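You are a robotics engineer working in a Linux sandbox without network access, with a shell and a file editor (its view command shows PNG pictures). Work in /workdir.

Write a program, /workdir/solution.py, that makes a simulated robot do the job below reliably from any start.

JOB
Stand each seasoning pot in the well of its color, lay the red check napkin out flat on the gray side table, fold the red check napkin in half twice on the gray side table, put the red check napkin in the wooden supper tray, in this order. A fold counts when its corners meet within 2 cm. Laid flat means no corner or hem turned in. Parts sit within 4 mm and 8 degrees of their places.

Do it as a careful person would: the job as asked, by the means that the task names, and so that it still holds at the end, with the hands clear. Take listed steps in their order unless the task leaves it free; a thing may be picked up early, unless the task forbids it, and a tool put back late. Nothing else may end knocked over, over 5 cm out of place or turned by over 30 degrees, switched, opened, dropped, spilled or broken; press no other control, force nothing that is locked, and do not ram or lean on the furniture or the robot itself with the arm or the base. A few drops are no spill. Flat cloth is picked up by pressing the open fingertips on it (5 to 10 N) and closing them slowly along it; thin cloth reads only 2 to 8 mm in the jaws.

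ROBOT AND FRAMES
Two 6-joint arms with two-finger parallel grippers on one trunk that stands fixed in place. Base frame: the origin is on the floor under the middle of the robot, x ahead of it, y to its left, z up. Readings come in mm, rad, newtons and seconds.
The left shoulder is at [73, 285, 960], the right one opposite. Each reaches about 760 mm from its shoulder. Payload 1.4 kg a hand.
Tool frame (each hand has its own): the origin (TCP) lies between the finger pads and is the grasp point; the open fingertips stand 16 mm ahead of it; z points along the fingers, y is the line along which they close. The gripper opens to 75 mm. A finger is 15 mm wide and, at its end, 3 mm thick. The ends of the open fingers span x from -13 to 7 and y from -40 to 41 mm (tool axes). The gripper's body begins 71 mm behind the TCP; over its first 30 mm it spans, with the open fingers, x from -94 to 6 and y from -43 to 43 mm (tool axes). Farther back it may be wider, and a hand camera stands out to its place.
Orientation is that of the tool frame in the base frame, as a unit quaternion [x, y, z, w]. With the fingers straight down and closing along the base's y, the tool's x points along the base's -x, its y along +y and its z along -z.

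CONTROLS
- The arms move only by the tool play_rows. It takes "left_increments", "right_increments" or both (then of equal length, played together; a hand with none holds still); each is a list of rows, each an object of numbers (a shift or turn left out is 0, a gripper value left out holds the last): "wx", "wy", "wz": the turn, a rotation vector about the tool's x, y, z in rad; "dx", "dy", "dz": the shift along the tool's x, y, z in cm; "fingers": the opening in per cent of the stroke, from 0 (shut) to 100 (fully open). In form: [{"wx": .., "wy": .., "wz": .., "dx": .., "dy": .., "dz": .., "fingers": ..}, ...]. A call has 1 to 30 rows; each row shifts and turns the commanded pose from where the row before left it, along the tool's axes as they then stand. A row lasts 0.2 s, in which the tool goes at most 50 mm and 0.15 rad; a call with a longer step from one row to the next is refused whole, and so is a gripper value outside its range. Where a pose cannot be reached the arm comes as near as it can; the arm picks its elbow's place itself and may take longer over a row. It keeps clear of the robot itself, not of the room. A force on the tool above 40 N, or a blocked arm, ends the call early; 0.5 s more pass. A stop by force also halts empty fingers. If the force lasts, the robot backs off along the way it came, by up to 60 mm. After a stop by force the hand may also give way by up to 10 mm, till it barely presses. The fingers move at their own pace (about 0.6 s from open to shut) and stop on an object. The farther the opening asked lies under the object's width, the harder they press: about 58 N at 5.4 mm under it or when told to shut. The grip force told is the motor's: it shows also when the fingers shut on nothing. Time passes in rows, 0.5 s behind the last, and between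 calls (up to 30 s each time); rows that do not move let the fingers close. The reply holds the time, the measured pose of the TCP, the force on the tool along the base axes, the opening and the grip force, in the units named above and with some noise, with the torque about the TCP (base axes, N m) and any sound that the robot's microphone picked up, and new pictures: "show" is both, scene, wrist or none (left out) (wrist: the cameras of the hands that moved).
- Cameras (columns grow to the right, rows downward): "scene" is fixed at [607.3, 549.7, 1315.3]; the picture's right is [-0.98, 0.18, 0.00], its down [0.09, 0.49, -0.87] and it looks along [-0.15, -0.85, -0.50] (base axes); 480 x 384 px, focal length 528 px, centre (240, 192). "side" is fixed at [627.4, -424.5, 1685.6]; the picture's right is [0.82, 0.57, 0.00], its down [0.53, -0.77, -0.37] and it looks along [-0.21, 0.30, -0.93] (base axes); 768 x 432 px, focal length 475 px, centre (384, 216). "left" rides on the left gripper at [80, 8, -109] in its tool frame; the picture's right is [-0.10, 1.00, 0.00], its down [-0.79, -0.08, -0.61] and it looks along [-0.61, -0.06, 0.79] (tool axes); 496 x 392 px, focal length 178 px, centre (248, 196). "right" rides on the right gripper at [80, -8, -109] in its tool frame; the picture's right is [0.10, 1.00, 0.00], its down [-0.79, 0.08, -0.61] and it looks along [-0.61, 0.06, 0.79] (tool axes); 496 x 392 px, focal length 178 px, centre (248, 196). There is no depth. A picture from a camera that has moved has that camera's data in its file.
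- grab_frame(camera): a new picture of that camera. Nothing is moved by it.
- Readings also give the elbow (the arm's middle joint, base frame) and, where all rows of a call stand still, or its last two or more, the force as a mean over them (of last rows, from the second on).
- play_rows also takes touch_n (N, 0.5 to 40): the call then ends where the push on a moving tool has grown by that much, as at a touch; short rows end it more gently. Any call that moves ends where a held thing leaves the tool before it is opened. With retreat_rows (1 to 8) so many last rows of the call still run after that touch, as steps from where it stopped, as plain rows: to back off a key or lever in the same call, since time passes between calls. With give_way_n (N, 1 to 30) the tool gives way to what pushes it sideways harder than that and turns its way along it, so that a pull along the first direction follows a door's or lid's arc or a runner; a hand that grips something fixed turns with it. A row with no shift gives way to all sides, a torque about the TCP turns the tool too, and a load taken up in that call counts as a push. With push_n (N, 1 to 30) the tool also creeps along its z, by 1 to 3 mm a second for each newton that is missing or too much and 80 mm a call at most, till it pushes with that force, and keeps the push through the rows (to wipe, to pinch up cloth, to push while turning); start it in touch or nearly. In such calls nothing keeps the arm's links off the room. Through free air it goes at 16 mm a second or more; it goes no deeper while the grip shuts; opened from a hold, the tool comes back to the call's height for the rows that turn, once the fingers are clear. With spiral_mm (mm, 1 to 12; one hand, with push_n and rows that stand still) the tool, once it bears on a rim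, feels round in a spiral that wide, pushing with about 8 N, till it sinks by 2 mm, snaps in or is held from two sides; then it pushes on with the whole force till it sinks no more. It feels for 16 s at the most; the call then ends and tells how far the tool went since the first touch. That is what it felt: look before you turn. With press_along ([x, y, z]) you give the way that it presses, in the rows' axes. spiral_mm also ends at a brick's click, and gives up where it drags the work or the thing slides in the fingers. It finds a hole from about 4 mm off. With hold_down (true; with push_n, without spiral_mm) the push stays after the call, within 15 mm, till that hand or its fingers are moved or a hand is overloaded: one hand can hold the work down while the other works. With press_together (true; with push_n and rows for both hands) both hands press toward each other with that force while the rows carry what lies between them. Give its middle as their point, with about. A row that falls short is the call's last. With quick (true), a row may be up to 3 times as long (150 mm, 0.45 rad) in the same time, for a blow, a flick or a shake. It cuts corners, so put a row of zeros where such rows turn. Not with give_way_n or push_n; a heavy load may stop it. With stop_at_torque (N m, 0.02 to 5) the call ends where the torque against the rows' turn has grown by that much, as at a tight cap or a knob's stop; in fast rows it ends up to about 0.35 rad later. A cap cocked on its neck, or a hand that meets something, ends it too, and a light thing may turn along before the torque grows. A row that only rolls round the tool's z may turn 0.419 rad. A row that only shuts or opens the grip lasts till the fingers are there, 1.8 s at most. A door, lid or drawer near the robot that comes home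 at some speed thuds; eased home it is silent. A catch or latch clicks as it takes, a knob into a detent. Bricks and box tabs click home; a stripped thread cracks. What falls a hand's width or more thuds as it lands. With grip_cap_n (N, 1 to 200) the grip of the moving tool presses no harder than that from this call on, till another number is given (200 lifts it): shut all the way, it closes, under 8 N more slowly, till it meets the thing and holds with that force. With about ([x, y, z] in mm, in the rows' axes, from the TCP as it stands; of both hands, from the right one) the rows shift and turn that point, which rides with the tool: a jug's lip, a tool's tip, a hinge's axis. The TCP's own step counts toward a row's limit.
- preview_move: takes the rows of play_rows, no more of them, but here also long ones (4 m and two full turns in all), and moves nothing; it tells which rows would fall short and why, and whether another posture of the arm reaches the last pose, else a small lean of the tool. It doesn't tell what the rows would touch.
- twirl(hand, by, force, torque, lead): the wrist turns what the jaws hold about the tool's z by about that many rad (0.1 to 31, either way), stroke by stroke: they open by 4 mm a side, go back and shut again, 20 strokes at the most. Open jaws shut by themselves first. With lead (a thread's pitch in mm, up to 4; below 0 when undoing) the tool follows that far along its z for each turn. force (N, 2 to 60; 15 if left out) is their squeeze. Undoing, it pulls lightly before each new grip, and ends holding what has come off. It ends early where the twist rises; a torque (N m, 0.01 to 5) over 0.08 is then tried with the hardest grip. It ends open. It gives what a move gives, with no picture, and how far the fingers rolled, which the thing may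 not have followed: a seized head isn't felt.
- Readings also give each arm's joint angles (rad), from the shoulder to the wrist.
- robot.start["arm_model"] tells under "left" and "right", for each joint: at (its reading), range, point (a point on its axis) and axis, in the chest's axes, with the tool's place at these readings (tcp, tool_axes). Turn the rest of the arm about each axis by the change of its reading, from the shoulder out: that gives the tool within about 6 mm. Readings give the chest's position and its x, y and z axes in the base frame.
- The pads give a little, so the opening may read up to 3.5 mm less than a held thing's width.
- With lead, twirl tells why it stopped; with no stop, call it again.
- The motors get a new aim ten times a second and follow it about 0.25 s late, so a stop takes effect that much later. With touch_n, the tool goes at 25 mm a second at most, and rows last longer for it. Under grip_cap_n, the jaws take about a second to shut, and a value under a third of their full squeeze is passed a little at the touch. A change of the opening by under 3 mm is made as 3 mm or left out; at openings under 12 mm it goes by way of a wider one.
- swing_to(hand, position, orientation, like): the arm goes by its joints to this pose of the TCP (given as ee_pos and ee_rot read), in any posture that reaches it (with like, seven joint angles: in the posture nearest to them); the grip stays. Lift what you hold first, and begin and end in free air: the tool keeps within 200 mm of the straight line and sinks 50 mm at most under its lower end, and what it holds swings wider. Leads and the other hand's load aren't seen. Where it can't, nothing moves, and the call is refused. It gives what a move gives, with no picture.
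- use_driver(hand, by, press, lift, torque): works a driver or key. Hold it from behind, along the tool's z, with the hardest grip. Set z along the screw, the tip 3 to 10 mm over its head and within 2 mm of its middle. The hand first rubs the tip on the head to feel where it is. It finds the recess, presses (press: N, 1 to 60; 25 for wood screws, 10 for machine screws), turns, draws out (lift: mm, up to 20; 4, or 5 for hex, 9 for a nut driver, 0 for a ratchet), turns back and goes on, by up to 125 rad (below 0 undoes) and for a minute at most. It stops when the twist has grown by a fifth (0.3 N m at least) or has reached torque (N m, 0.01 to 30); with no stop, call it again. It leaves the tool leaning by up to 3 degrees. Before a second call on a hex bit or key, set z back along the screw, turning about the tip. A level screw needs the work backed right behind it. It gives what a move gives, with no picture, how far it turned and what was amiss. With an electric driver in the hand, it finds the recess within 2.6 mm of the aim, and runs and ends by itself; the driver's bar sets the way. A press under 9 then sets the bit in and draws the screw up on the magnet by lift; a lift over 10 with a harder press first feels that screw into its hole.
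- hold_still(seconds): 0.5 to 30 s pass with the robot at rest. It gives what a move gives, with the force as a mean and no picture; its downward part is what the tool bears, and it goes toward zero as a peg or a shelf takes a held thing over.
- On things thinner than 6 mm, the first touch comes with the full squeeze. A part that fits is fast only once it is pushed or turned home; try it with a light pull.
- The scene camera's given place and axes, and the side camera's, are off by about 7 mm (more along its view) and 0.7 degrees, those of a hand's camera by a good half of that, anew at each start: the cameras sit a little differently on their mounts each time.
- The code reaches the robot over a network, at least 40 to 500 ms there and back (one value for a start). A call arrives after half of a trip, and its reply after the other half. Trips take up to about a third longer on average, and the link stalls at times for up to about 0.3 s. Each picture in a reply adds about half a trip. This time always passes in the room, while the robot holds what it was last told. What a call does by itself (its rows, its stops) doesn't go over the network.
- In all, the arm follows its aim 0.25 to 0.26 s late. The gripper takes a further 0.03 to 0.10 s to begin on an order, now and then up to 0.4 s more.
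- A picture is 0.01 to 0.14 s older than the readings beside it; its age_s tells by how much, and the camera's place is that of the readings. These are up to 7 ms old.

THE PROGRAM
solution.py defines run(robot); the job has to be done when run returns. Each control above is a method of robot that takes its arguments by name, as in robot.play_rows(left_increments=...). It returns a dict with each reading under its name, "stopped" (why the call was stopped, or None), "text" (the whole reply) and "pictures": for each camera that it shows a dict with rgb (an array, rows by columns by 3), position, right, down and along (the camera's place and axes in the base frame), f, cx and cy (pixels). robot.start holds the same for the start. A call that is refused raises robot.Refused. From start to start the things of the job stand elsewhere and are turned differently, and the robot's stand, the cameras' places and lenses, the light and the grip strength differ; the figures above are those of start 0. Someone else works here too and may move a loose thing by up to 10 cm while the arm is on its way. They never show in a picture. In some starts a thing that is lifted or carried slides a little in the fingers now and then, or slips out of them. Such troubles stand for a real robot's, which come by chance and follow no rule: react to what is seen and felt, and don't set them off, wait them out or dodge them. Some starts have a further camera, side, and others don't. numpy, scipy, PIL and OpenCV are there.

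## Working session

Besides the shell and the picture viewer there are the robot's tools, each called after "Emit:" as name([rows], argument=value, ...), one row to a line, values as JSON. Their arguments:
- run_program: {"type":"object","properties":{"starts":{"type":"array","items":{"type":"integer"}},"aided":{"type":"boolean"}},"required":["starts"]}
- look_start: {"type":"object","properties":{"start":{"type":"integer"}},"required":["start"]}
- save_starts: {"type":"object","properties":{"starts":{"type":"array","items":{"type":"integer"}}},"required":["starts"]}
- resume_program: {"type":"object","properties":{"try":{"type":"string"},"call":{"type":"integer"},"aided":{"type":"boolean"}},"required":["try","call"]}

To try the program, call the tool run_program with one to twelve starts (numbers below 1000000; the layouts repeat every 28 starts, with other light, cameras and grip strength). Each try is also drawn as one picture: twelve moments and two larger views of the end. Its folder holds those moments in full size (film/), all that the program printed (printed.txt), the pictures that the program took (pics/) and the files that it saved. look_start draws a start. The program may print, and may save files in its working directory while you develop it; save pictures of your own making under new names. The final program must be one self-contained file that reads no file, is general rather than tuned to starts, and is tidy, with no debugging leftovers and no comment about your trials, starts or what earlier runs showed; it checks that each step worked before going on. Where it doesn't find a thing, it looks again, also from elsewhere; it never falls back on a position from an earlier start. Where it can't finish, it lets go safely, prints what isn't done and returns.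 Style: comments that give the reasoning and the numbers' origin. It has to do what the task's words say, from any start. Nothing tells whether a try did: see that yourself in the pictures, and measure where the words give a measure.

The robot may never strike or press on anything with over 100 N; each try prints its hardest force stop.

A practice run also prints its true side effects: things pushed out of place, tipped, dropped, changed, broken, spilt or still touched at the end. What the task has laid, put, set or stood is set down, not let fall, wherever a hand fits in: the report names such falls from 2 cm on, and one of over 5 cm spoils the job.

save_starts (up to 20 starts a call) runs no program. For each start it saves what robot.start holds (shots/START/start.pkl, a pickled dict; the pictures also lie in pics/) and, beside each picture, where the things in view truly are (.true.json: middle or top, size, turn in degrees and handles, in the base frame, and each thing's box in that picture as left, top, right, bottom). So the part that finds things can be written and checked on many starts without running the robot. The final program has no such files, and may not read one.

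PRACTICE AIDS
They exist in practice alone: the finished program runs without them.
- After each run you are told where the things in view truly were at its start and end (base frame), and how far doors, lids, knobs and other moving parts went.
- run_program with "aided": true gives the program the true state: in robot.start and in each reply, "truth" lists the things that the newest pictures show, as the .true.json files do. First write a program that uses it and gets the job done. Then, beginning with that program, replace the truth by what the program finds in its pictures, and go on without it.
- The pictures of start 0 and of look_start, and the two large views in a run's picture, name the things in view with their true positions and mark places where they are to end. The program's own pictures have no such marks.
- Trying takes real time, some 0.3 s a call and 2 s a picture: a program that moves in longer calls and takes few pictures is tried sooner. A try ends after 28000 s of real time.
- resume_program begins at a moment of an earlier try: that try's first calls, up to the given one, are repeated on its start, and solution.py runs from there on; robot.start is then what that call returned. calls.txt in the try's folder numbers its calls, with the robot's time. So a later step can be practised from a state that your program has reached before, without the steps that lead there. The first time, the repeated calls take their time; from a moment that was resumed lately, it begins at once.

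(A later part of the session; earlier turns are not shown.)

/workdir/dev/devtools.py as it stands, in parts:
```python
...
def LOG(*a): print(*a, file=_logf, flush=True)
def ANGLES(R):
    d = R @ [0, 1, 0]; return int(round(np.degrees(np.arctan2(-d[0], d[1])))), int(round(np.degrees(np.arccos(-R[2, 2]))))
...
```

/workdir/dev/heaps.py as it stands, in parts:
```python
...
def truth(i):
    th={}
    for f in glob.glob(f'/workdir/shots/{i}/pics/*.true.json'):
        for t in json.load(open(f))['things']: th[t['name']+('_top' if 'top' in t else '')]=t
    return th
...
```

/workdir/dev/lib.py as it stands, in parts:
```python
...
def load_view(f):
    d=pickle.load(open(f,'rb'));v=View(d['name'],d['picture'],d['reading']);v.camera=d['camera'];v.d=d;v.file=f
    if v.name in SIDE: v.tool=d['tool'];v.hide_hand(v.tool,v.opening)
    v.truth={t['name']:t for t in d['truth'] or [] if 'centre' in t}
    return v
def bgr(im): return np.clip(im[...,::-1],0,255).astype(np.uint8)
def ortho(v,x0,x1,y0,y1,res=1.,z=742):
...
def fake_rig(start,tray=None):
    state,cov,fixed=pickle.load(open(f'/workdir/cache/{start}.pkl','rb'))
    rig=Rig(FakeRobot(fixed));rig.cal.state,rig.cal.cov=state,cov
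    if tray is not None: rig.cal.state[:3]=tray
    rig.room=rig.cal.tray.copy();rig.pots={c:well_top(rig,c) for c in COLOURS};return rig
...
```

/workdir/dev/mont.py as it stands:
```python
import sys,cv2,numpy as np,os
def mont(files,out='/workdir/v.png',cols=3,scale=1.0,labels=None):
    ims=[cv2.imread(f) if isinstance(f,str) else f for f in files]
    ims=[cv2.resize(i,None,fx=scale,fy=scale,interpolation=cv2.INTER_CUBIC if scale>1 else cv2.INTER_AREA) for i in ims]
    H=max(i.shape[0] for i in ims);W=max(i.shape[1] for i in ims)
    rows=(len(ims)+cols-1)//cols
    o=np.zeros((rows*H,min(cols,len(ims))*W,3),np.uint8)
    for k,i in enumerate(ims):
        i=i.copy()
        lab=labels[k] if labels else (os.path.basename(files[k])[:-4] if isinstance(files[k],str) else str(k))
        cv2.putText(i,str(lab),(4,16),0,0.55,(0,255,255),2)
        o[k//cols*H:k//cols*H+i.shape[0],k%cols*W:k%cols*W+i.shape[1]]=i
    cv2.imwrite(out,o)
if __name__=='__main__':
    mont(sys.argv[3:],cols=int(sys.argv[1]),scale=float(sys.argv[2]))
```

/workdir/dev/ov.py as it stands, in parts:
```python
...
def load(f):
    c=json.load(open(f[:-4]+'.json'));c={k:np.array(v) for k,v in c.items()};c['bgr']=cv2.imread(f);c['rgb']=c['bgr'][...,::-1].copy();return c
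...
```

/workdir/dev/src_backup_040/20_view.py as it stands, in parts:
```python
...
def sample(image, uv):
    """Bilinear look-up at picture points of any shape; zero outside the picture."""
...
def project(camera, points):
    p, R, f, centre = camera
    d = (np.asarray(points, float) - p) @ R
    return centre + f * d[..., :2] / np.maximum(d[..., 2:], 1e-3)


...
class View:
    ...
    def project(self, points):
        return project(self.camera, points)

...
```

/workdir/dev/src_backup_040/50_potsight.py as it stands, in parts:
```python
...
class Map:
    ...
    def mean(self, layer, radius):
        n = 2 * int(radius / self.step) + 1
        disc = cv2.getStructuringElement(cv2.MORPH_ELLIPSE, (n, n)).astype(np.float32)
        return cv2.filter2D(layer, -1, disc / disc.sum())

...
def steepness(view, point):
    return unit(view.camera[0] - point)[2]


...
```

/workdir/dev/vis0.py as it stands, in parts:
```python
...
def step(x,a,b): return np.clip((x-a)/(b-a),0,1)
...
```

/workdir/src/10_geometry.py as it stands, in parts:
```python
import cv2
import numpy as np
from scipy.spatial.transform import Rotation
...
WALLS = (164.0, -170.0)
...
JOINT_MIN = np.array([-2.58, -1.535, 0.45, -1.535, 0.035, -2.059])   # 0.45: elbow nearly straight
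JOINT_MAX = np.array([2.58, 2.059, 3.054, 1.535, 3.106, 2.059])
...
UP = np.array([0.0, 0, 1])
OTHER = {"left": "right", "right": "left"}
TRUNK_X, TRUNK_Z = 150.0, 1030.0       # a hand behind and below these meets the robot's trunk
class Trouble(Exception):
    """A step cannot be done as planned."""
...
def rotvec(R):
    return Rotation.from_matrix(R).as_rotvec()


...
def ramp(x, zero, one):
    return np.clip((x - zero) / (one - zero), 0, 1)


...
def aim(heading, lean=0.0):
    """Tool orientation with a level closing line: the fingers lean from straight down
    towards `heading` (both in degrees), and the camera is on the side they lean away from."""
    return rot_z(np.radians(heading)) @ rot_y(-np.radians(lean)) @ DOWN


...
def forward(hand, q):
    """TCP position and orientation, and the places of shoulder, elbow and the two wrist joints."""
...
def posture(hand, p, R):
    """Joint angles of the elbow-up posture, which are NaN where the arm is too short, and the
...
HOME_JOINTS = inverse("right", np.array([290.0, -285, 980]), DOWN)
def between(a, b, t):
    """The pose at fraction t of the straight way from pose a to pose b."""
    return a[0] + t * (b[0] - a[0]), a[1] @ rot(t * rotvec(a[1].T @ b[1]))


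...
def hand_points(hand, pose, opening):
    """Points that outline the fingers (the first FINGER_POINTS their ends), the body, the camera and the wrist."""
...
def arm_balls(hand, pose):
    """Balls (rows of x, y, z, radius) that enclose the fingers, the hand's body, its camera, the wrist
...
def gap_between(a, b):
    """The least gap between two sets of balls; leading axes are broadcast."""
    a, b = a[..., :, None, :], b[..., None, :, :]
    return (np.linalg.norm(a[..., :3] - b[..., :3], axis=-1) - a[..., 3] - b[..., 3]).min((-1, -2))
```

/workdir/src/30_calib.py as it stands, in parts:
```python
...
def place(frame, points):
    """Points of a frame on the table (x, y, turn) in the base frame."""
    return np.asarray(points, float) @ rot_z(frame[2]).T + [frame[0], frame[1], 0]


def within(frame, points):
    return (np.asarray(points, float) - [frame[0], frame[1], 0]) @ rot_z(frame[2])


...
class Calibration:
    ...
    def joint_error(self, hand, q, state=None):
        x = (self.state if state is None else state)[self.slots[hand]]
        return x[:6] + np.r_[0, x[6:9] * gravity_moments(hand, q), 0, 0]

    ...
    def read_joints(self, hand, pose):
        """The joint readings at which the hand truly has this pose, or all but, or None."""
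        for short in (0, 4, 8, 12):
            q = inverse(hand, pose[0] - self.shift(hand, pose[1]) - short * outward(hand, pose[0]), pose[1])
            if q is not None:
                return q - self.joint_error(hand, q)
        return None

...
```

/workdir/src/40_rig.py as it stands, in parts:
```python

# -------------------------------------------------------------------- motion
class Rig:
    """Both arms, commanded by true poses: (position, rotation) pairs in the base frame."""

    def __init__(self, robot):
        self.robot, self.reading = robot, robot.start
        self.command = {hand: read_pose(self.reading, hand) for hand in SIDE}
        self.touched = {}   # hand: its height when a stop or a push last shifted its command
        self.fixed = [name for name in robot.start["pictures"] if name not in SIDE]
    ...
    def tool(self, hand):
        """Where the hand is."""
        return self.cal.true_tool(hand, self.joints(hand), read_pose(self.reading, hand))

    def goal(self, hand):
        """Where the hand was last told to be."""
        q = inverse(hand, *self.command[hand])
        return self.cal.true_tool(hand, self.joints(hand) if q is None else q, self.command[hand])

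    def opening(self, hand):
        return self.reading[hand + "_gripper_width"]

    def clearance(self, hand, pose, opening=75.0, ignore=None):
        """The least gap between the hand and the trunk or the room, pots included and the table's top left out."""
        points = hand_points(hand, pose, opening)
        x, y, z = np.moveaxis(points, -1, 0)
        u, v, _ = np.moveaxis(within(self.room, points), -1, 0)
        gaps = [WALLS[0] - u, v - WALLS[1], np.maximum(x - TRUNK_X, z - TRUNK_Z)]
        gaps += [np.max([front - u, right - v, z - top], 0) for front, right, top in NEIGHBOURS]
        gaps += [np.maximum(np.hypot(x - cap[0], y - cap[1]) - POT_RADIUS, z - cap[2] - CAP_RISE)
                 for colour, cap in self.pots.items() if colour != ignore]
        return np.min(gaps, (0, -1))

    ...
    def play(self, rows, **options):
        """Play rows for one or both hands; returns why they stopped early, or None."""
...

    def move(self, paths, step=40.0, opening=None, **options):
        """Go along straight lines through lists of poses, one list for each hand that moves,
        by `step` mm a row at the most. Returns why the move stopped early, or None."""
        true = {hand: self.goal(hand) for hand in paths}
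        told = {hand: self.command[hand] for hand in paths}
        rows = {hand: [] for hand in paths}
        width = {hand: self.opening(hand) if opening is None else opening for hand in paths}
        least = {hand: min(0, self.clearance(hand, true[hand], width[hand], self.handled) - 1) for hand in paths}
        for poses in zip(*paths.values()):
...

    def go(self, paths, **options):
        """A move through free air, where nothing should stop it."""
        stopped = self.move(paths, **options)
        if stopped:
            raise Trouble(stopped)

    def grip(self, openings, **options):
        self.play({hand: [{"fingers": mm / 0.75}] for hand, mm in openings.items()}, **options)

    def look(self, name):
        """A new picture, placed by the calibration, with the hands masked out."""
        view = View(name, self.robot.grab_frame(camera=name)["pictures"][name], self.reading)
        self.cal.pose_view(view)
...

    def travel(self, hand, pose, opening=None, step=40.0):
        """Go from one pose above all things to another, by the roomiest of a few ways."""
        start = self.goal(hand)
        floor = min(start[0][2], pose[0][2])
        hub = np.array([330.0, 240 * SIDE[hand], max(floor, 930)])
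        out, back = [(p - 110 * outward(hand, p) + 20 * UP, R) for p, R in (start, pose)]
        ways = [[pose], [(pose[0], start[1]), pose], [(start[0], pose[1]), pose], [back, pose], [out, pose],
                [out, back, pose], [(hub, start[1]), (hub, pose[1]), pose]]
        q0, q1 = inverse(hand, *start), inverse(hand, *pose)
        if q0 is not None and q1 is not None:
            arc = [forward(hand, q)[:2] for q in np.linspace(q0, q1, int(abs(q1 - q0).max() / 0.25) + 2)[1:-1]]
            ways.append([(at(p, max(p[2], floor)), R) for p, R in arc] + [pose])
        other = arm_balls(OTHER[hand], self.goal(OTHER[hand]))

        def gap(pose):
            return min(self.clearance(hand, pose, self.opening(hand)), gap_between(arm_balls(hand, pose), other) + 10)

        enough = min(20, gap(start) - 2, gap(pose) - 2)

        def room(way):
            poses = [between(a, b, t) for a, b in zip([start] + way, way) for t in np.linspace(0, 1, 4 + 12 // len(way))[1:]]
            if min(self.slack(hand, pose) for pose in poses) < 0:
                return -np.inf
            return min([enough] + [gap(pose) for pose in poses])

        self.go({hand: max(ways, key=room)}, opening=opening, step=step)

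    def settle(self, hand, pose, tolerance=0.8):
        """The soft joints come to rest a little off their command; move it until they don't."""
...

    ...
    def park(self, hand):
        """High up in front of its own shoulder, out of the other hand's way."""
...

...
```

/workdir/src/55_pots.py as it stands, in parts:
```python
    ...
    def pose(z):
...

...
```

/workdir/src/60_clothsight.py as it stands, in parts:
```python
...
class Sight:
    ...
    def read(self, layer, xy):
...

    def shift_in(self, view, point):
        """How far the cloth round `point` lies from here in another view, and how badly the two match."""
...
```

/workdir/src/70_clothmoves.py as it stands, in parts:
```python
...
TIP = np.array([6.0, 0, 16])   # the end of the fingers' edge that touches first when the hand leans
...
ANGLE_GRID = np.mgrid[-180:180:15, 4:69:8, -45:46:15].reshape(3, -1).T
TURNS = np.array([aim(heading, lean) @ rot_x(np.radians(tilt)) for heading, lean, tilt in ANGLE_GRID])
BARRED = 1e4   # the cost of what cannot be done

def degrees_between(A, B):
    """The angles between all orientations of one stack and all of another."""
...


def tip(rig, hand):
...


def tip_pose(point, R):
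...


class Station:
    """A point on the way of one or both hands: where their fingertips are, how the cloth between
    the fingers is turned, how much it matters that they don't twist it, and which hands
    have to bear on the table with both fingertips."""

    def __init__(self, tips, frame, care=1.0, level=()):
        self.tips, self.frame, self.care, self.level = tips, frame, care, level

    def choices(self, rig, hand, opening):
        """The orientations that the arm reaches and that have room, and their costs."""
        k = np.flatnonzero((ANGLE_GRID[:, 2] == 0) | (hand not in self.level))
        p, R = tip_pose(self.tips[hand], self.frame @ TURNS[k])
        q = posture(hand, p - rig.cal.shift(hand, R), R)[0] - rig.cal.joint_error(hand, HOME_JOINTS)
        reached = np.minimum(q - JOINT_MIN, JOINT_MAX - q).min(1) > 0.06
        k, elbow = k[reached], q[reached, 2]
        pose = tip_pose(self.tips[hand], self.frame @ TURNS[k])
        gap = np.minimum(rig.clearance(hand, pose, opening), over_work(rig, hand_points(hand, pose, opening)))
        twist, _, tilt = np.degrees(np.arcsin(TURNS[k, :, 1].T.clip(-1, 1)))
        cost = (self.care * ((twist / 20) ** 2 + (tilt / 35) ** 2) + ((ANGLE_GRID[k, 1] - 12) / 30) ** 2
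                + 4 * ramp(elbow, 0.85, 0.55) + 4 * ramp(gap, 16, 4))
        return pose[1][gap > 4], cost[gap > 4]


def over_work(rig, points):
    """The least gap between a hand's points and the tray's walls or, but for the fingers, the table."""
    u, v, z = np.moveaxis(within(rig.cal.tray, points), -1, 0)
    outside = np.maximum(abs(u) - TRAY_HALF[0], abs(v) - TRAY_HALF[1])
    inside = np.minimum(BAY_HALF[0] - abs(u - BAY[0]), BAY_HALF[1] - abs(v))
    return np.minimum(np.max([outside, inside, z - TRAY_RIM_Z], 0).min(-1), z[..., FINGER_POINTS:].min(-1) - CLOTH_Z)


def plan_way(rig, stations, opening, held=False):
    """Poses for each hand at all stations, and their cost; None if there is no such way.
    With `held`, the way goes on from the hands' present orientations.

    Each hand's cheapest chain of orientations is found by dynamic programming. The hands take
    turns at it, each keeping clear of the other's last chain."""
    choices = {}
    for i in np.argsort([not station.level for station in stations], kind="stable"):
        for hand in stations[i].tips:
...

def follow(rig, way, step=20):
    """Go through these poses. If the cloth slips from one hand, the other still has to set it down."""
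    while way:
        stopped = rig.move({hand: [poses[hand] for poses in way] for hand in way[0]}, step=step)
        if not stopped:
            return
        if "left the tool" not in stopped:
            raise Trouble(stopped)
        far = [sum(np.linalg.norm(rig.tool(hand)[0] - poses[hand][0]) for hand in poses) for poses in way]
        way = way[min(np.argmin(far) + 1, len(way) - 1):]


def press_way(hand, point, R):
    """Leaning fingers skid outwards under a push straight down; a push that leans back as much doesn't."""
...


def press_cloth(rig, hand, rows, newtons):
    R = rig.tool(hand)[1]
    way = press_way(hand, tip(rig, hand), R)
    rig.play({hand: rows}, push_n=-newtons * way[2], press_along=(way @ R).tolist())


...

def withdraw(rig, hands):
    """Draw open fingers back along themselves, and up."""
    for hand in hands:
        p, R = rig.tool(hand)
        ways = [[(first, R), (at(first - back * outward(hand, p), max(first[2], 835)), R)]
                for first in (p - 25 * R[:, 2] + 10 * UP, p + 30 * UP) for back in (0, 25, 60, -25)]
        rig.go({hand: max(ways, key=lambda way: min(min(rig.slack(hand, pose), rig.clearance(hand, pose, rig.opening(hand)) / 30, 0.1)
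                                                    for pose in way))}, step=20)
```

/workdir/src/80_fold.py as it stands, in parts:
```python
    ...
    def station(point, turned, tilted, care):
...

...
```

View /workdir/v.png

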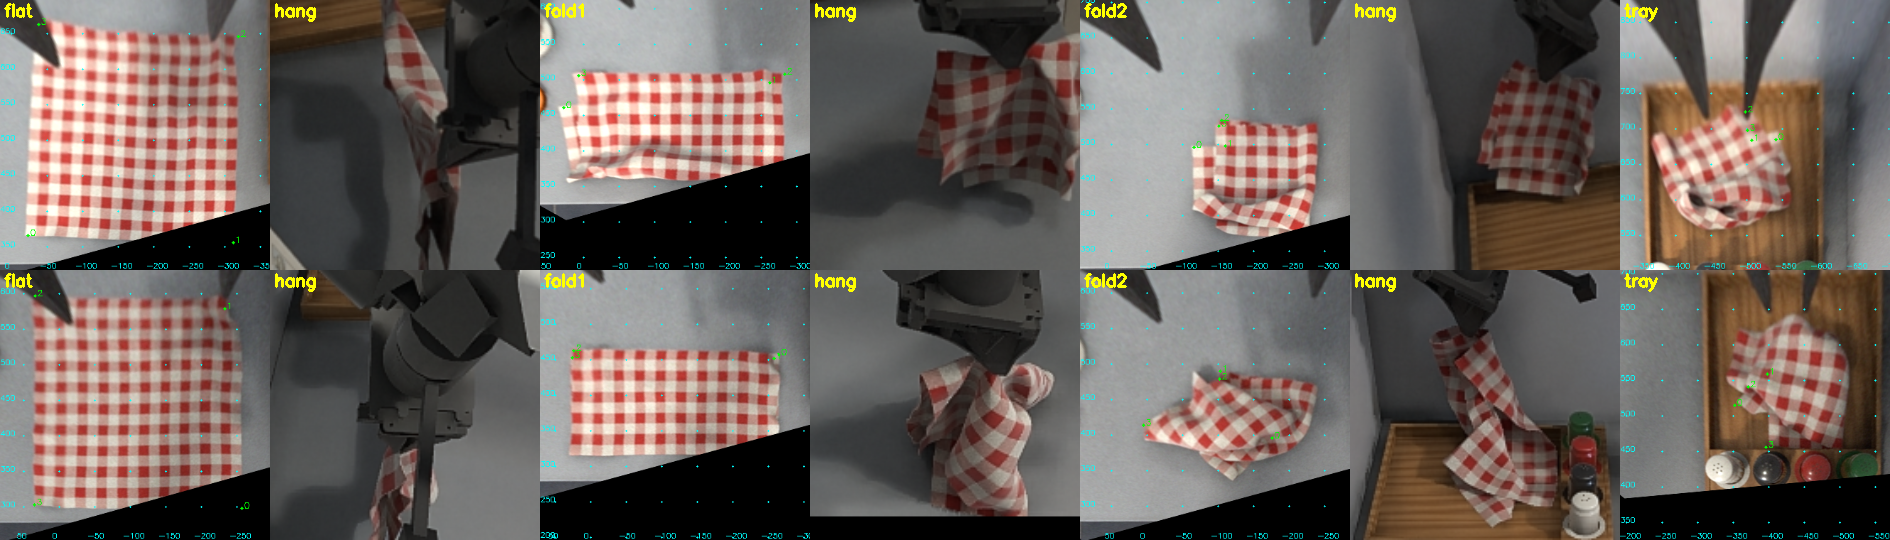

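```bash
cd /workdir && ls runs/021_start2; head -c 1500 runs/021_start2/printed.txt; echo; grep -l preview dev/*.py; cat dev/caps.py | head -30; ls runs/044_start25/views runs/044_start25/film
```

```text
calls.txt
film
film.png
log.txt
pics
prev.pkl
printed.txt
solution.py
every row is in reach ['stopped', 'text', 'every row is in reach', 'pictures']
every row is in reach ['stopped', 'text', 'every row is in reach', 'pictures']
every row is in reach ['stopped', 'text', 'every row is in reach', 'pictures']

dev/e8.py
from lib import *
# collect close and survey views of standing pots, with the camera pinned to the tray
D=[]
for r in sorted(glob.glob('runs/016_*')+glob.glob('runs/013_*')):
    cnt={}
    for f in sorted(glob.glob(f'{r}/views/*.pkl'))[10:]:
        d=pickle.load(open(f,'rb'))
        if d['name']!='right' or d['reading']['right_gripper_width']<45: continue
        for c in COLOURS:
            t=[t for t in d['truth'] or [] if t['name']==c+' seasoning pot']
            if not t or t[0]['tilt']>3 or abs(t[0]['centre'][2]-768)>1: continue
            g=at(t[0]['centre'],797)
            if np.linalg.norm((g-d['tool'][0])[:2])>15 or d['tool'][0][2]>880: continue
            cnt[c]=cnt.get(c,0)+1
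            if cnt[c]<=4: D.append((f,c,g))
pickle.dump(D,open('dev/caps.pkl','wb'));print(len(D))
ims=[]
for c in COLOURS:
    S=[d for d in D if d[1]==c];S=S[::max(1,len(S)//10)][:10]
    for f,_,g in S:
        v=load_view(f);m=Map(v,g-24,g+24,797,.3);ims.append(bgr(m.rgb*1.4))
    ims+=[ims[-1]*0]*(10-len(S))
mont(ims,cols=10,labels=['']*40)
runs/044_start25/film:
00_0s.png
01_24s.png
02_56s.png
03_79s.png
04_103s.png
05_129s.png
06_174s.png
07_219s.png
08_277s.png
09_346s.png
10_421s.png
11_480s.png

runs/044_start25/views:
001_left.pkl
002_right.pkl
003_right.pkl
004_right.pkl
005_right.pkl
006_left.pkl
007_scene.pkl
008_left.pkl
009_right.pkl
010_right.pkl
011_right.pkl
012_right.pkl
013_scene.pkl
014_left.pkl
015_right.pkl
016_right.pkl
017_right.pkl
018_right.pkl
019_scene.pkl
020_right.pkl
```

```bash
cd /workdir/dev && python3 - <<'E'
from lib import *
ims=[]
for f,box in [('044_start25/views/018_right',(130,370,60,300)),('044_start25/views/012_right',(100,400,40,340)),('045_start14/views/018_right',(130,370,60,300))]:
    v=load_view(f'/workdir/runs/{f}.pkl');im=bgr(v.image*1.2)[box[2]:box[3],box[0]:box[1]];ims.append(cv2.resize(im,(560,560),interpolation=cv2.INTER_CUBIC))
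mont(ims,cols=3,labels=['a','b','c'])
E
```

```text
(no output)
```

View /workdir/v.png

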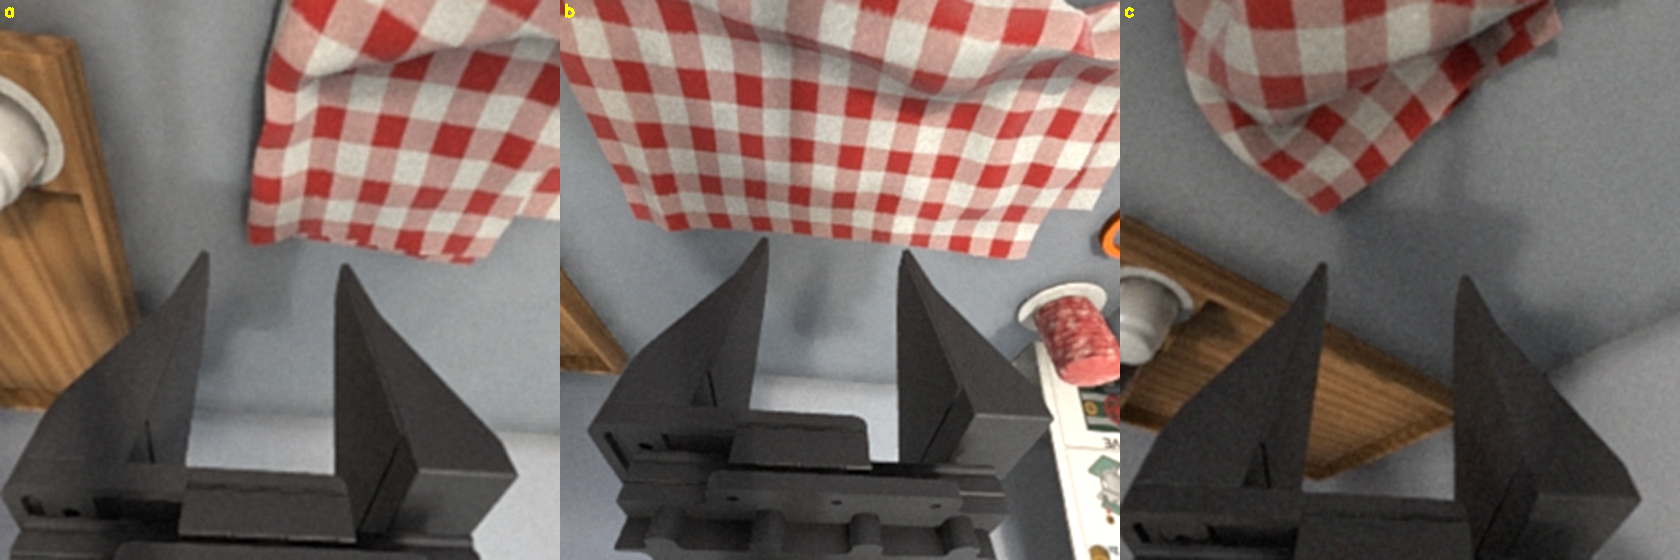

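```bash
cd /workdir && cat dev/e8.py; python3 - <<'E'
import pickle
D=pickle.load(open('runs/021_start2/prev.pkl','rb'));print(len(D),type(D[0]),len(D[0]))
seen=set()
import re
for d in D:
    t=d[-1];k=re.sub(r'[\d.]+','#',str(t))[:140]
    if k not in seen and len(seen)<8: seen.add(k);print(str(t)[:420]);print()
E
```

```text
def run(robot):
    rig = Rig(robot); rng = np.random.default_rng(START); data = []
    def rows(h, poses):
        out = []; p0, R0 = rig.command[h]
        for p1, R1 in poses:
            out.append(dict(zip(("dx", "dy", "dz", "wx", "wy", "wz"), np.r_[R0.T @ (p1 - p0) / 10, rotvec(R0.T @ R1)].tolist()))); p0, R0 = p1, R1
        return out
    rig.room = np.array([2000, -2000, 0.]); rig.pots = {}
    rig.play({'left': [{'dy': 4.5}] * 9, 'right': [{}] * 9}); h = 'right'
    while len(data) < 260:
        c = np.array([450, rng.uniform(-330, 0), rng.choice([745, 745, 780, 820, 880, 950, 1020])]); hd, l = rng.uniform(-60, 80), rng.uniform(0, 48)
        P = [pose_at(c - [dx, 0, 0], hd, l) for dx in range(0, 251, 10)]
        P = P[:np.argmax([rig.slack(h, p) < .05 for p in P] + [True])]
        if len(P) < 10: continue
        r = robot.preview_move(right_increments=rows(h, P))
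        data.append((P, r['text']))
    pickle.dump(data, open('prev.pkl', 'wb'))
500 <class 'tuple'> 2
every row is in reach

left hand would fall short: row 2 (row 2: the arm would meet the other arm; short by 8.0 mm and 0.0 rad; another posture of the arm reaches the last pose)

left hand would fall short: row 2 (row 2: the arm would meet the robot's body; short by 139.0 mm and 0.0 rad; another posture of the arm reaches the last pose)

right hand would fall short: row 1, 2 (row 1: the arm would meet the robot's body; short by 8.0 mm and 0.07 rad; another posture of the arm reaches the last pose)

right hand would fall short: row 2 (row 2: the arm would meet the robot's body; short by 36.0 mm and 0.0 rad; no clear posture reaches the last pose from here; it does with the tool turned by [-0.157, 0.192, -0.035] rad about the base axes)

right hand would fall short: row 1, 2 (row 1: the arm would meet the robot's body; short by 105.0 mm and 0.401 rad; no clear posture reaches the last pose from here)

right hand would fall short: row 2 (row 2: the arm would meet the robot's body; short by 151.0 mm and 0.017 rad; another posture of the arm reaches the last pose)

left hand would fall short: row 1, 2 (row 1: the arm would meet the robot's body; short by 31.0 mm and 0.349 rad; another posture of the arm reaches the last pose)
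```

```bash
cd /workdir && sed -n '/^def run/,$p' runs/021_start2/solution.py | tail -22; cd dev; python3 - <<'E'
from lib import *
D=pickle.load(open('/workdir/runs/021_start2/prev.pkl','rb'))
print(D[0][0])
E
```

```text
def run(robot):
    rig = Rig(robot); rng = np.random.default_rng(START); data = []
    def rows(h, poses):
        out = []; p0, R0 = rig.command[h]
        for p1, R1 in poses:
            out.append(dict(zip(("dx", "dy", "dz", "wx", "wy", "wz"), np.r_[R0.T @ (p1 - p0) / 10, rotvec(R0.T @ R1)].tolist()))); p0, R0 = p1, R1
        return out
    rig.room = np.array([2000, -2000, 0.]); rig.pots = {}
    rig.play({'left': [{'dy': 4}] * 5, 'right': [{}] * 5})
    while len(data) < 500:
        c = np.array([rng.uniform(300, 560), rng.uniform(-170, 50), rng.uniform(745, 900)]); d = dirn(rng.uniform(30, 150)) * rng.uniform(40, 260) / 2 + UP * rng.uniform(-1, 1) * 30 * (rng.random() < .4)
        P = {h: pose_at(c + SIDE[h] * d, radial(h, c) + rng.uniform(-70, 70), rng.uniform(0, 50)) for h in SIDE}
        if min(rig.slack(h, P[h]) for h in SIDE) < .1: continue
        try: r = robot.preview_move(**{h + '_increments': rows(h, [(P[h][0] + [-40, SIDE[h] * 130, 60], P[h][1]), P[h]]) for h in SIDE})
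        except robot.Refused as e: print(e); continue
        data.append((P, r['text']))
        if len(data) < 4: print(r['text'][:600], list(r))
    pickle.dump(data, open('prev.pkl', 'wb'))
{'left': (array([354.67,  10.57, 865.5 ]), array([[-0.36,  0.93,  0.06],
       [ 0.92,  0.37, -0.15],
       [-0.16,  0.  , -0.99]])), 'right': (array([ 323.16, -163.75,  865.76]), array([[-0.86, -0.3 ,  0.41],
       [-0.27,  0.95,  0.13],
       [-0.43,  0.  , -0.9 ]]))}
```

```bash
cd /workdir/dev; python3 - <<'E'
from lib import *
D=pickle.load(open('/workdir/runs/021_start2/prev.pkl','rb'))
g=[];ok=[]
for P,t in D:
    if 'body' in t or 'row 1' in t: continue
    if 'other arm' in t or 'every row' in t:
        g.append(gap_between(arm_balls('left',P['left']),arm_balls('right',P['right'])));ok.append('every row' in t)
g=np.array(g);ok=np.array(ok)
for a in range(-30,50,6): m=(g>=a)&(g<a+6);print(a,m.sum(),ok[m].sum())
# failing case of 043_start24
rig=fake_rig(24)
def rd(h,pose): return forward(h,rig.cal.read_joints(h,pose))[:2]
for z in (0,25,85):
  L=tip_pose(place(rig.room,[7,388,753]),aim(-46,28));R=tip_pose(place(rig.room,[-146,301,743+z]),aim(-46,36))
  print(z,gap_between(arm_balls('left',L),arm_balls('right',R)),gap_between(arm_balls('left',rd('left',L)),arm_balls('right',rd('right',R))))
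E
```

```text
-30 15 11
-24 10 10
-18 14 14
-12 14 13
-6 21 21
0 9 9
6 17 17
12 10 10
18 12 12
24 8 8
30 17 17
36 16 16
42 14 14
48 8 8
0 28.490434066588023 25.7601605177573
25 11.597760699485804 17.814881455934895
85 -16.614092590699485 -18.342950516120922
```

```bash
cd /workdir/dev; python3 - <<'E'
from lib import *
import re
ims=[];lab=[]
for r in ['042_start25','042_start24','042_start14','042_start22','042_start1','043_start25']:
    d='/workdir/runs/'+r
    L=[l for l in open(d+'/log.txt') if re.match(r'NAP op',l)]
    l=L[-1] if r!='043_start25' else L[2]
    n=int(re.match(r'NAP (\S+) view (\d+)',l).group(2))
    vs=[load_view(g) for k in range(n-3,n+1) for g in glob.glob(f'{d}/views/{k:03d}_[rl]*.pkl')]
    C=np.array(vs[-1].truth['red check napkin']['own_corners'],float);far=C[np.argsort(-C[:,0])[:2]];far=far[np.argsort(-far[:,1])]
    for c in far:
        v=max(vs,key=lambda v:sample(v.free,v.project(c+np.mgrid[-40:41:20,-40:41:20,0:1].reshape(3,-1).T)).mean()*3+steepness(v,c))
        s=1 if c is far[0] or c[1]>far[:,1].mean() else -1
        ims.append(ortho(v,c[0]-100,c[0]+40,c[1]-70-s*30,c[1]+70-s*30,.5));lab.append(r[9:]+' %d'%np.linalg.norm(far[0]-far[1]))
mont(ims,cols=6,labels=lab)
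E
```

```text
(no output)
```

View /workdir/v.png

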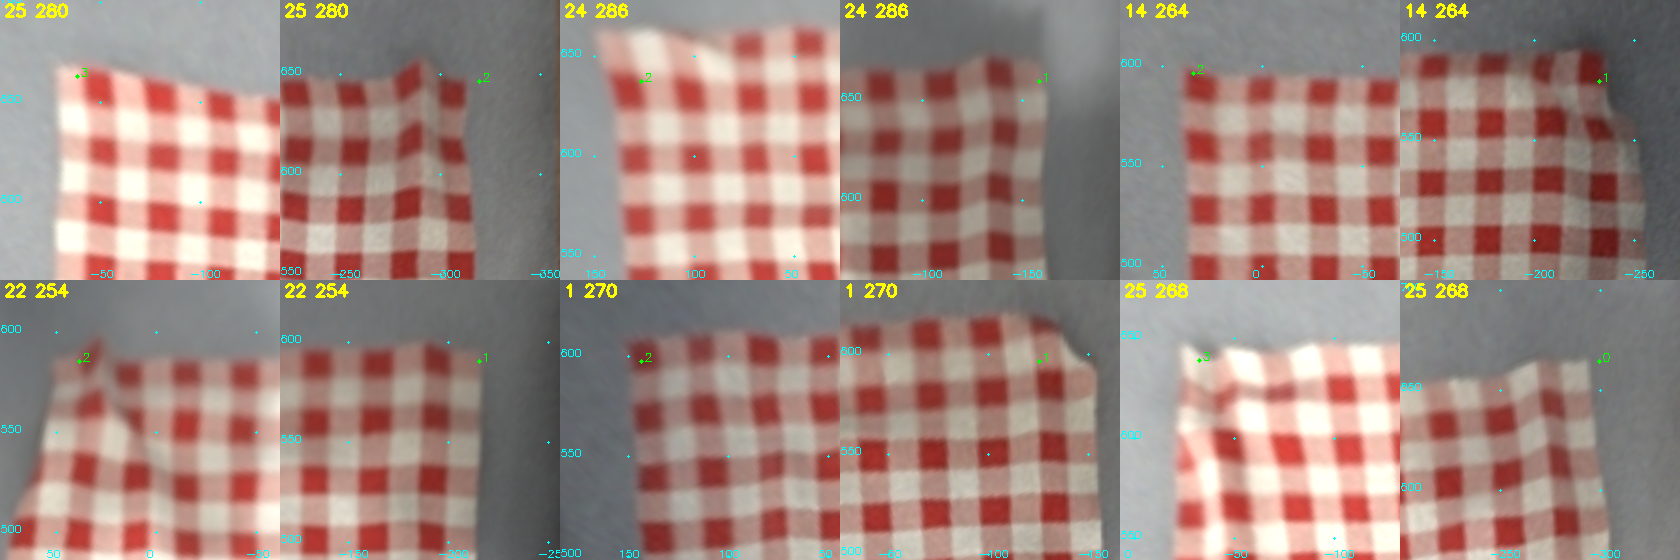

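```bash
cd /workdir && cp -r src /tmp/src_043 && python3 - <<'E'
import re
def sub(f,a,b,n=1):
    s=open(f).read();assert s.count(a)>=1,(f,a);open(f,'w').write(s.replace(a,b) if n==0 else s.replace(a,b,n))
sub('src/10_geometry.py','import cv2\n','import re\n\nimport cv2\n')
sub('src/30_calib.py','for short in (0, 4, 8, 12):','for short in range(0, 41, 4):')
f='src/40_rig.py'
sub(f,'''# -------------------------------------------------------------------- motion
''','''# -------------------------------------------------------------------- motion
def increments(poses):
    """The rows that lead from each of these poses to the next."""
    steps = [np.r_[R0.T @ (p1 - p0) / 10, rotvec(R0.T @ R1)] for (p0, R0), (p1, R1) in zip(poses, poses[1:])]
    return [dict(zip(("dx", "dy", "dz", "wx", "wy", "wz"), step.tolist())) for step in steps]


''')
sub(f,'''    def clearance(self, hand, pose, opening=75.0, ignore=None):''','''    def clearance(self, hand, pose, opening=75.0, ignore=None, trunk=True):''')
sub(f,'''        gaps = [WALLS[0] - u, v - WALLS[1], np.maximum(x - TRUNK_X, z - TRUNK_Z)]''','''        gaps = [WALLS[0] - u, v - WALLS[1]] + trunk * [np.maximum(x - TRUNK_X, z - TRUNK_Z)]''')
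s=open(f).read()
a=s.index('    def move(self');b=s.index('    def go(self')
s=s[:a]+'''    def told(self, hand, pose):
        """What to ask for so that the hand truly gets this pose."""
        q = self.cal.read_joints(hand, pose)
        if q is None:
            raise Trouble(f"the {hand} hand does not reach {pose[0].round()}")
        return forward(hand, q)[:2]

    def allows(self, paths):
        """Whether the robot itself finds that its arms get through these poses and past each other."""
        try:
            text = self.robot.preview_move(**{
                hand + "_increments": increments([self.command[hand]] + [self.told(hand, pose) for pose in poses])
                for hand, poses in paths.items()})["text"]
        except (Trouble, self.robot.Refused) as e:
            LOG('   PREVIEW refused', e)
            return False
        if 'every row' not in text: LOG('   PREVIEW', text[:200])
        return "other arm" not in text and all(float(mm) < 20 for mm in re.findall(r"short by ([\\d.]+)", text))

    def move(self, paths, step=40.0, opening=None, **options):
        """Go along straight lines through lists of poses, one list for each hand that moves,
        by `step` mm a row at the most. Returns why the move stopped early, or None."""
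        paths = {hand: [self.goal(hand)] + poses for hand, poses in paths.items()}
        counts = np.max([[1 + int(max(np.linalg.norm(p1 - p0) / step, np.linalg.norm(rotvec(R0.T @ R1)) / min(0.13, step / 120)))
                          for (p0, R0), (p1, R1) in zip(poses, poses[1:])] for poses in paths.values()], 0)
        rows = {}
        for hand, poses in paths.items():
            fine = [between(a, b, (i + 1) / count) for a, b, count in zip(poses, poses[1:], counts) for i in range(count)]
            # The robot keeps clear of itself, but it does not know the room.
            stack = tuple(np.array(part) for part in zip(poses[0], *fine))
            gaps = self.clearance(hand, stack, self.opening(hand) if opening is None else opening, self.handled, trunk=False)
            if gaps.min() < min(0, gaps[0]) - 3:
                raise Trouble(f"the {hand} hand has no way to {poses[-1][0].round()}")
            rows[hand] = increments([self.command[hand]] + [self.told(hand, pose) for pose in fine])
            if opening is not None:
                rows[hand][0]["fingers"] = opening / 0.75
        for first in range(0, counts.sum(), 30):
            if self.play({hand: r[first:first + 30] for hand, r in rows.items()}, **options):
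                return self.reading["stopped"]
        return None

'''+s[b:]
s=s.replace('''        self.go({hand: max(ways, key=room)}, opening=opening, step=step)
''','''        rooms = [room(way) for way in ways]
        for k in np.argsort(-np.array(rooms), kind="stable"):
            # A way with ample room needs no second opinion.
            if rooms[k] >= 20 or self.allows({hand: ways[k]}):
                return self.go({hand: ways[k]}, opening=opening, step=step)
        raise Trouble(f"the {hand} hand has no way to {pose[0].round()}")
''')
open(f,'w').write(s)

f='src/70_clothmoves.py'
s=open(f).read()
a=s.index('class Station');b=s.index('def over_work')
s=s[:a]+'''class Station:
    """A point on the way of one or both hands: where their fingertips are, how the cloth between
    the fingers is turned, and how much it matters that they don't twist it. The `level` hands bear
    on the table with both fingertips, and the `coming` one needs room all the way down from above."""

    def __init__(self, tips, frame, care=1.0, level=(), coming=None):
        self.tips, self.frame, self.care, self.level, self.coming = tips, frame, care, level, coming

    def choices(self, rig, hand, opening):
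        """The orientations that the arm reaches and that have room, their costs, and the arm's balls."""
        k = np.flatnonzero((ANGLE_GRID[:, 2] == 0) | (hand not in self.level))
        points = [self.tips[hand] + z * UP for z in ([HOVER, HOVER / 2, 0] if hand == self.coming else [0])]
        for point in points:
            p, R = tip_pose(point, self.frame @ TURNS[k])
            q = posture(hand, p - rig.cal.shift(hand, R), R)[0] - rig.cal.joint_error(hand, HOME_JOINTS)
            reached = np.minimum(q - JOINT_MIN, JOINT_MAX - q).min(1) > 0.06
            k, elbow = k[reached], q[reached, 2]
        poses = [tip_pose(point, self.frame @ TURNS[k]) for point in points]
        gap = np.min([rig.clearance(hand, pose, opening) for pose in poses]
                     + [over_work(rig, hand_points(hand, poses[-1], opening))], 0)
        twist, _, tilt = np.degrees(np.arcsin(TURNS[k, :, 1].T.clip(-1, 1)))
        cost = (self.care * ((twist / 20) ** 2 + (tilt / 35) ** 2) + ((ANGLE_GRID[k, 1] - 12) / 30) ** 2
                + 4 * ramp(elbow, 0.85, 0.55) + 4 * ramp(gap, 16, 4))
        balls = np.concatenate([arm_balls(hand, pose) for pose in poses[::-1]], -2)
        return poses[0][1][gap > 4], cost[gap > 4], balls[gap > 4]


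'''+s[b:]
a=s.index('def plan_way');b=s.index('def follow')
s=s[:a]+'''def plan_way(rig, stations, opening, held=False, margin=0):
    """The cost and each hand's poses at all stations; None if there is no such way.
    With `held`, the way goes on from the hands' present orientations.

    Each hand's cheapest chain of orientations is found by dynamic programming. The hands take
    turns at it, each keeping clear of the other's last chain."""
    choices = {}
    for i in np.argsort([not station.level for station in stations], kind="stable"):
        for hand in stations[i].tips:
            choices[hand, i] = stations[i].choices(rig, hand, opening)
            if not len(choices[hand, i][0]):
                return None
    hands, chosen, costs = list(stations[-1].tips), {}, {}
    for hand in hands * len(hands):
        total, before, back = np.zeros(1), rig.goal(hand)[1][None] if held else None, {}
        for i in [i for i, station in enumerate(stations) if hand in station.tips]:
            R, cost, balls = choices[hand, i]
            other = OTHER[hand], i
            if other in choices:
                # At first the other hand is only known to need room round its fingertips.
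                theirs = choices[other][2]
                gap = gap_between(balls, theirs[chosen[other]] if other in chosen else theirs[0, :1] + [0, 0, 30, 15]) - margin
                cost = cost + 2 * ramp(gap, 15, 0) + np.maximum(-gap, 0) + BARRED * (gap < -6)
            turn = np.zeros((1, len(R))) if before is None else degrees_between(before, R)
            ways = total[:, None] + (turn / 25) ** 2 + BARRED * (turn > 55)
            back[i], total, before = ways.argmin(0), ways.min(0) + cost, R
        k, costs[hand] = total.argmin(), total.min()
        for i in reversed(back):
            chosen[hand, i], k = k, back[i][k]
    if max(costs.values()) > BARRED:
        return None
    return sum(costs.values()), [{hand: tip_pose(point, choices[hand, i][0][chosen[hand, i]])
                                  for hand, point in station.tips.items()} for i, station in enumerate(stations)]


def taking(tips, frame, care):
    """The stations for pinching these points, one hand after the other. The hand that holds already may lean aside."""
    stations, holding = [], {}
    for hand, point in tips.items():
        stations.append(Station({**holding, hand: point}, frame, 2 * care, [hand], hand))
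        holding[hand] = point + 10 * UP
    return stations


def paths(way):
    return {hand: [poses[hand] for poses in way] for hand in way[0]}


def held_way(rig, stations, opening):
    """A way on from here for what the hands hold, which the robot itself agrees with; or None."""
    for margin in (0, 12, 24):
        plan = plan_way(rig, stations, opening, True, margin)
        if plan and rig.allows(paths(plan[1])):
            return plan[1]
    return None


'''+s[b:]
s=s.replace("stopped = rig.move({hand: [poses[hand] for poses in way] for hand in way[0]}, step=step)","stopped = rig.move(paths(way), step=step)")
s=s.replace("BARRED = 1e4 ","HOVER = 80.0   # over the cloth, where a hand is clear of any heap\nBARRED = 1e4 ")
a=s.index('def press_cloth');b=s.index('def withdraw')
s=s[:a]+'''def press_cloth(rig, hand, rows, newtons, **options):
    R = rig.tool(hand)[1]
    way = press_way(hand, tip(rig, hand), R)
    rig.play({hand: rows}, push_n=-newtons * way[2], press_along=(way @ R).tolist(), **options)


def holds_cloth(rig, hand):
    return 0.4 < rig.opening(hand) < 15   # empty fingers read 0, one thickness about 1


def touch(rig, hand, point, R, opening, newtons):
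    """From above, press the open fingertips on this point of the cloth."""
    way = press_way(hand, point, R)
    near = tip_pose(point + 5 * way / way[2], R)
    rig.go({hand: [(near[0] + 25 * UP, R)]}, opening=opening)
    rig.go({hand: [near]}, step=12)
    rig.settle(hand, near, 1.5)
    press_cloth(rig, hand, [{}] * 5, newtons)
    LOG('   pressed', hand, within(rig.room, point)[:2], ANGLES(R), tip(rig, hand) - point)


def pinch(rig, hand, point, R, opening, newtons, inward):
    """Press the fingertips on the cloth, shut them and lift a little. True if they hold it.
    The second attempt is firmer, and is made `inward` of the first."""
    for again in (0, 1):
        touch(rig, hand, point + again * inward, R, opening + 6 * again, newtons + 3 * again)
        strokes = np.linspace(rig.opening(hand) / 0.75, 0, int(opening / 11) + 1)[1:]
        press_cloth(rig, hand, [{"fingers": min(f, 100)} for f in strokes], newtons + 3 * again)
        rig.move({hand: [tip_pose(tip(rig, hand) + 8 * UP, R)]}, step=10)
        LOG('   pinched', tip(rig, hand) - point, 'w', rig.opening(hand), 't', rig.reading['t'])
        if holds_cloth(rig, hand):
            return True
    return False


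def take(rig, way, opening, sight=None, newtons=6.0, inward=np.zeros(3)):
    """Pinch as planned by `taking`. With the `sight` that the plan rests on, each hand first looks
    from close by where its point really is. Returns the points pinched; if one hand fails, both
    let go, and it returns None."""
    hands = list(way[-1])
    turns = {hand: poses[hand][1] for hand, poses in zip(hands, way)}
    points = {hand: poses[hand][0] + poses[hand][1] @ TIP for hand, poses in zip(hands, way)}
    for hand in hands[::-1] if sight else ():
        rig.travel(hand, tip_pose(points[hand] + HOVER * UP, turns[hand]), opening=opening)
        shift, misfit = sight.shift_in(rig.look(hand), points[hand])
        LOG('   close', hand, shift[:2], round(misfit, 2))
        if misfit < 0.2:   # flat cloth matches to 0.05; what stands up does not match at all
            points[hand] = points[hand] + shift
        if hand != hands[0]:
            rig.park(hand)
    for i, hand in enumerate(hands):
        if i:
            follow(rig, [{hands[0]: tip_pose(points[hands[0]] + 10 * UP, way[1][hands[0]][1])}])
        rig.travel(hand, tip_pose(points[hand] + HOVER * UP, turns[hand]), opening=opening)
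        if not (rig.allows({hand: [tip_pose(points[hand], turns[hand])]})
                and pinch(rig, hand, points[hand], turns[hand], opening, newtons, inward)):
            let_go(rig, hands[i::-1])
            return None
    return points


def let_go(rig, hands, opening=36):
    rig.grip({hand: opening for hand in hands})
    withdraw(rig, hands)


def unpinch(rig, hand, opening, away, stroke=0):
    """The pinch in reverse, which irons its ridge out. The finger towards `away` does all the moving,
    and then both `stroke` on that far."""
    R = rig.tool(hand)[1]
    press_cloth(rig, hand, [{}] * 4, 5)
    sign = 0.1 * np.sign(R[:, 1] @ away)
    rows = [{"fingers": f, "dy": sign * opening / 10} for f in np.linspace(0, opening / 0.75, 6)[1:]]
    press_cloth(rig, hand, rows + [{"dy": sign * 6}] * int(stroke / 6), 4)


'''+s[b:]
open(f,'w').write(s)
E
sed -n '/^def withdraw/,$p' src/70_clothmoves.py
```

```text
def withdraw(rig, hands):
    """Draw open fingers back along themselves, and up."""
    for hand in hands:
        p, R = rig.tool(hand)
        ways = [[(first, R), (at(first - back * outward(hand, p), max(first[2], 835)), R)]
                for first in (p - 25 * R[:, 2] + 10 * UP, p + 30 * UP) for back in (0, 25, 60, -25)]
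        rig.go({hand: max(ways, key=lambda way: min(min(rig.slack(hand, pose), rig.clearance(hand, pose, rig.opening(hand)) / 30, 0.1)
                                                    for pose in way))}, step=20)
```

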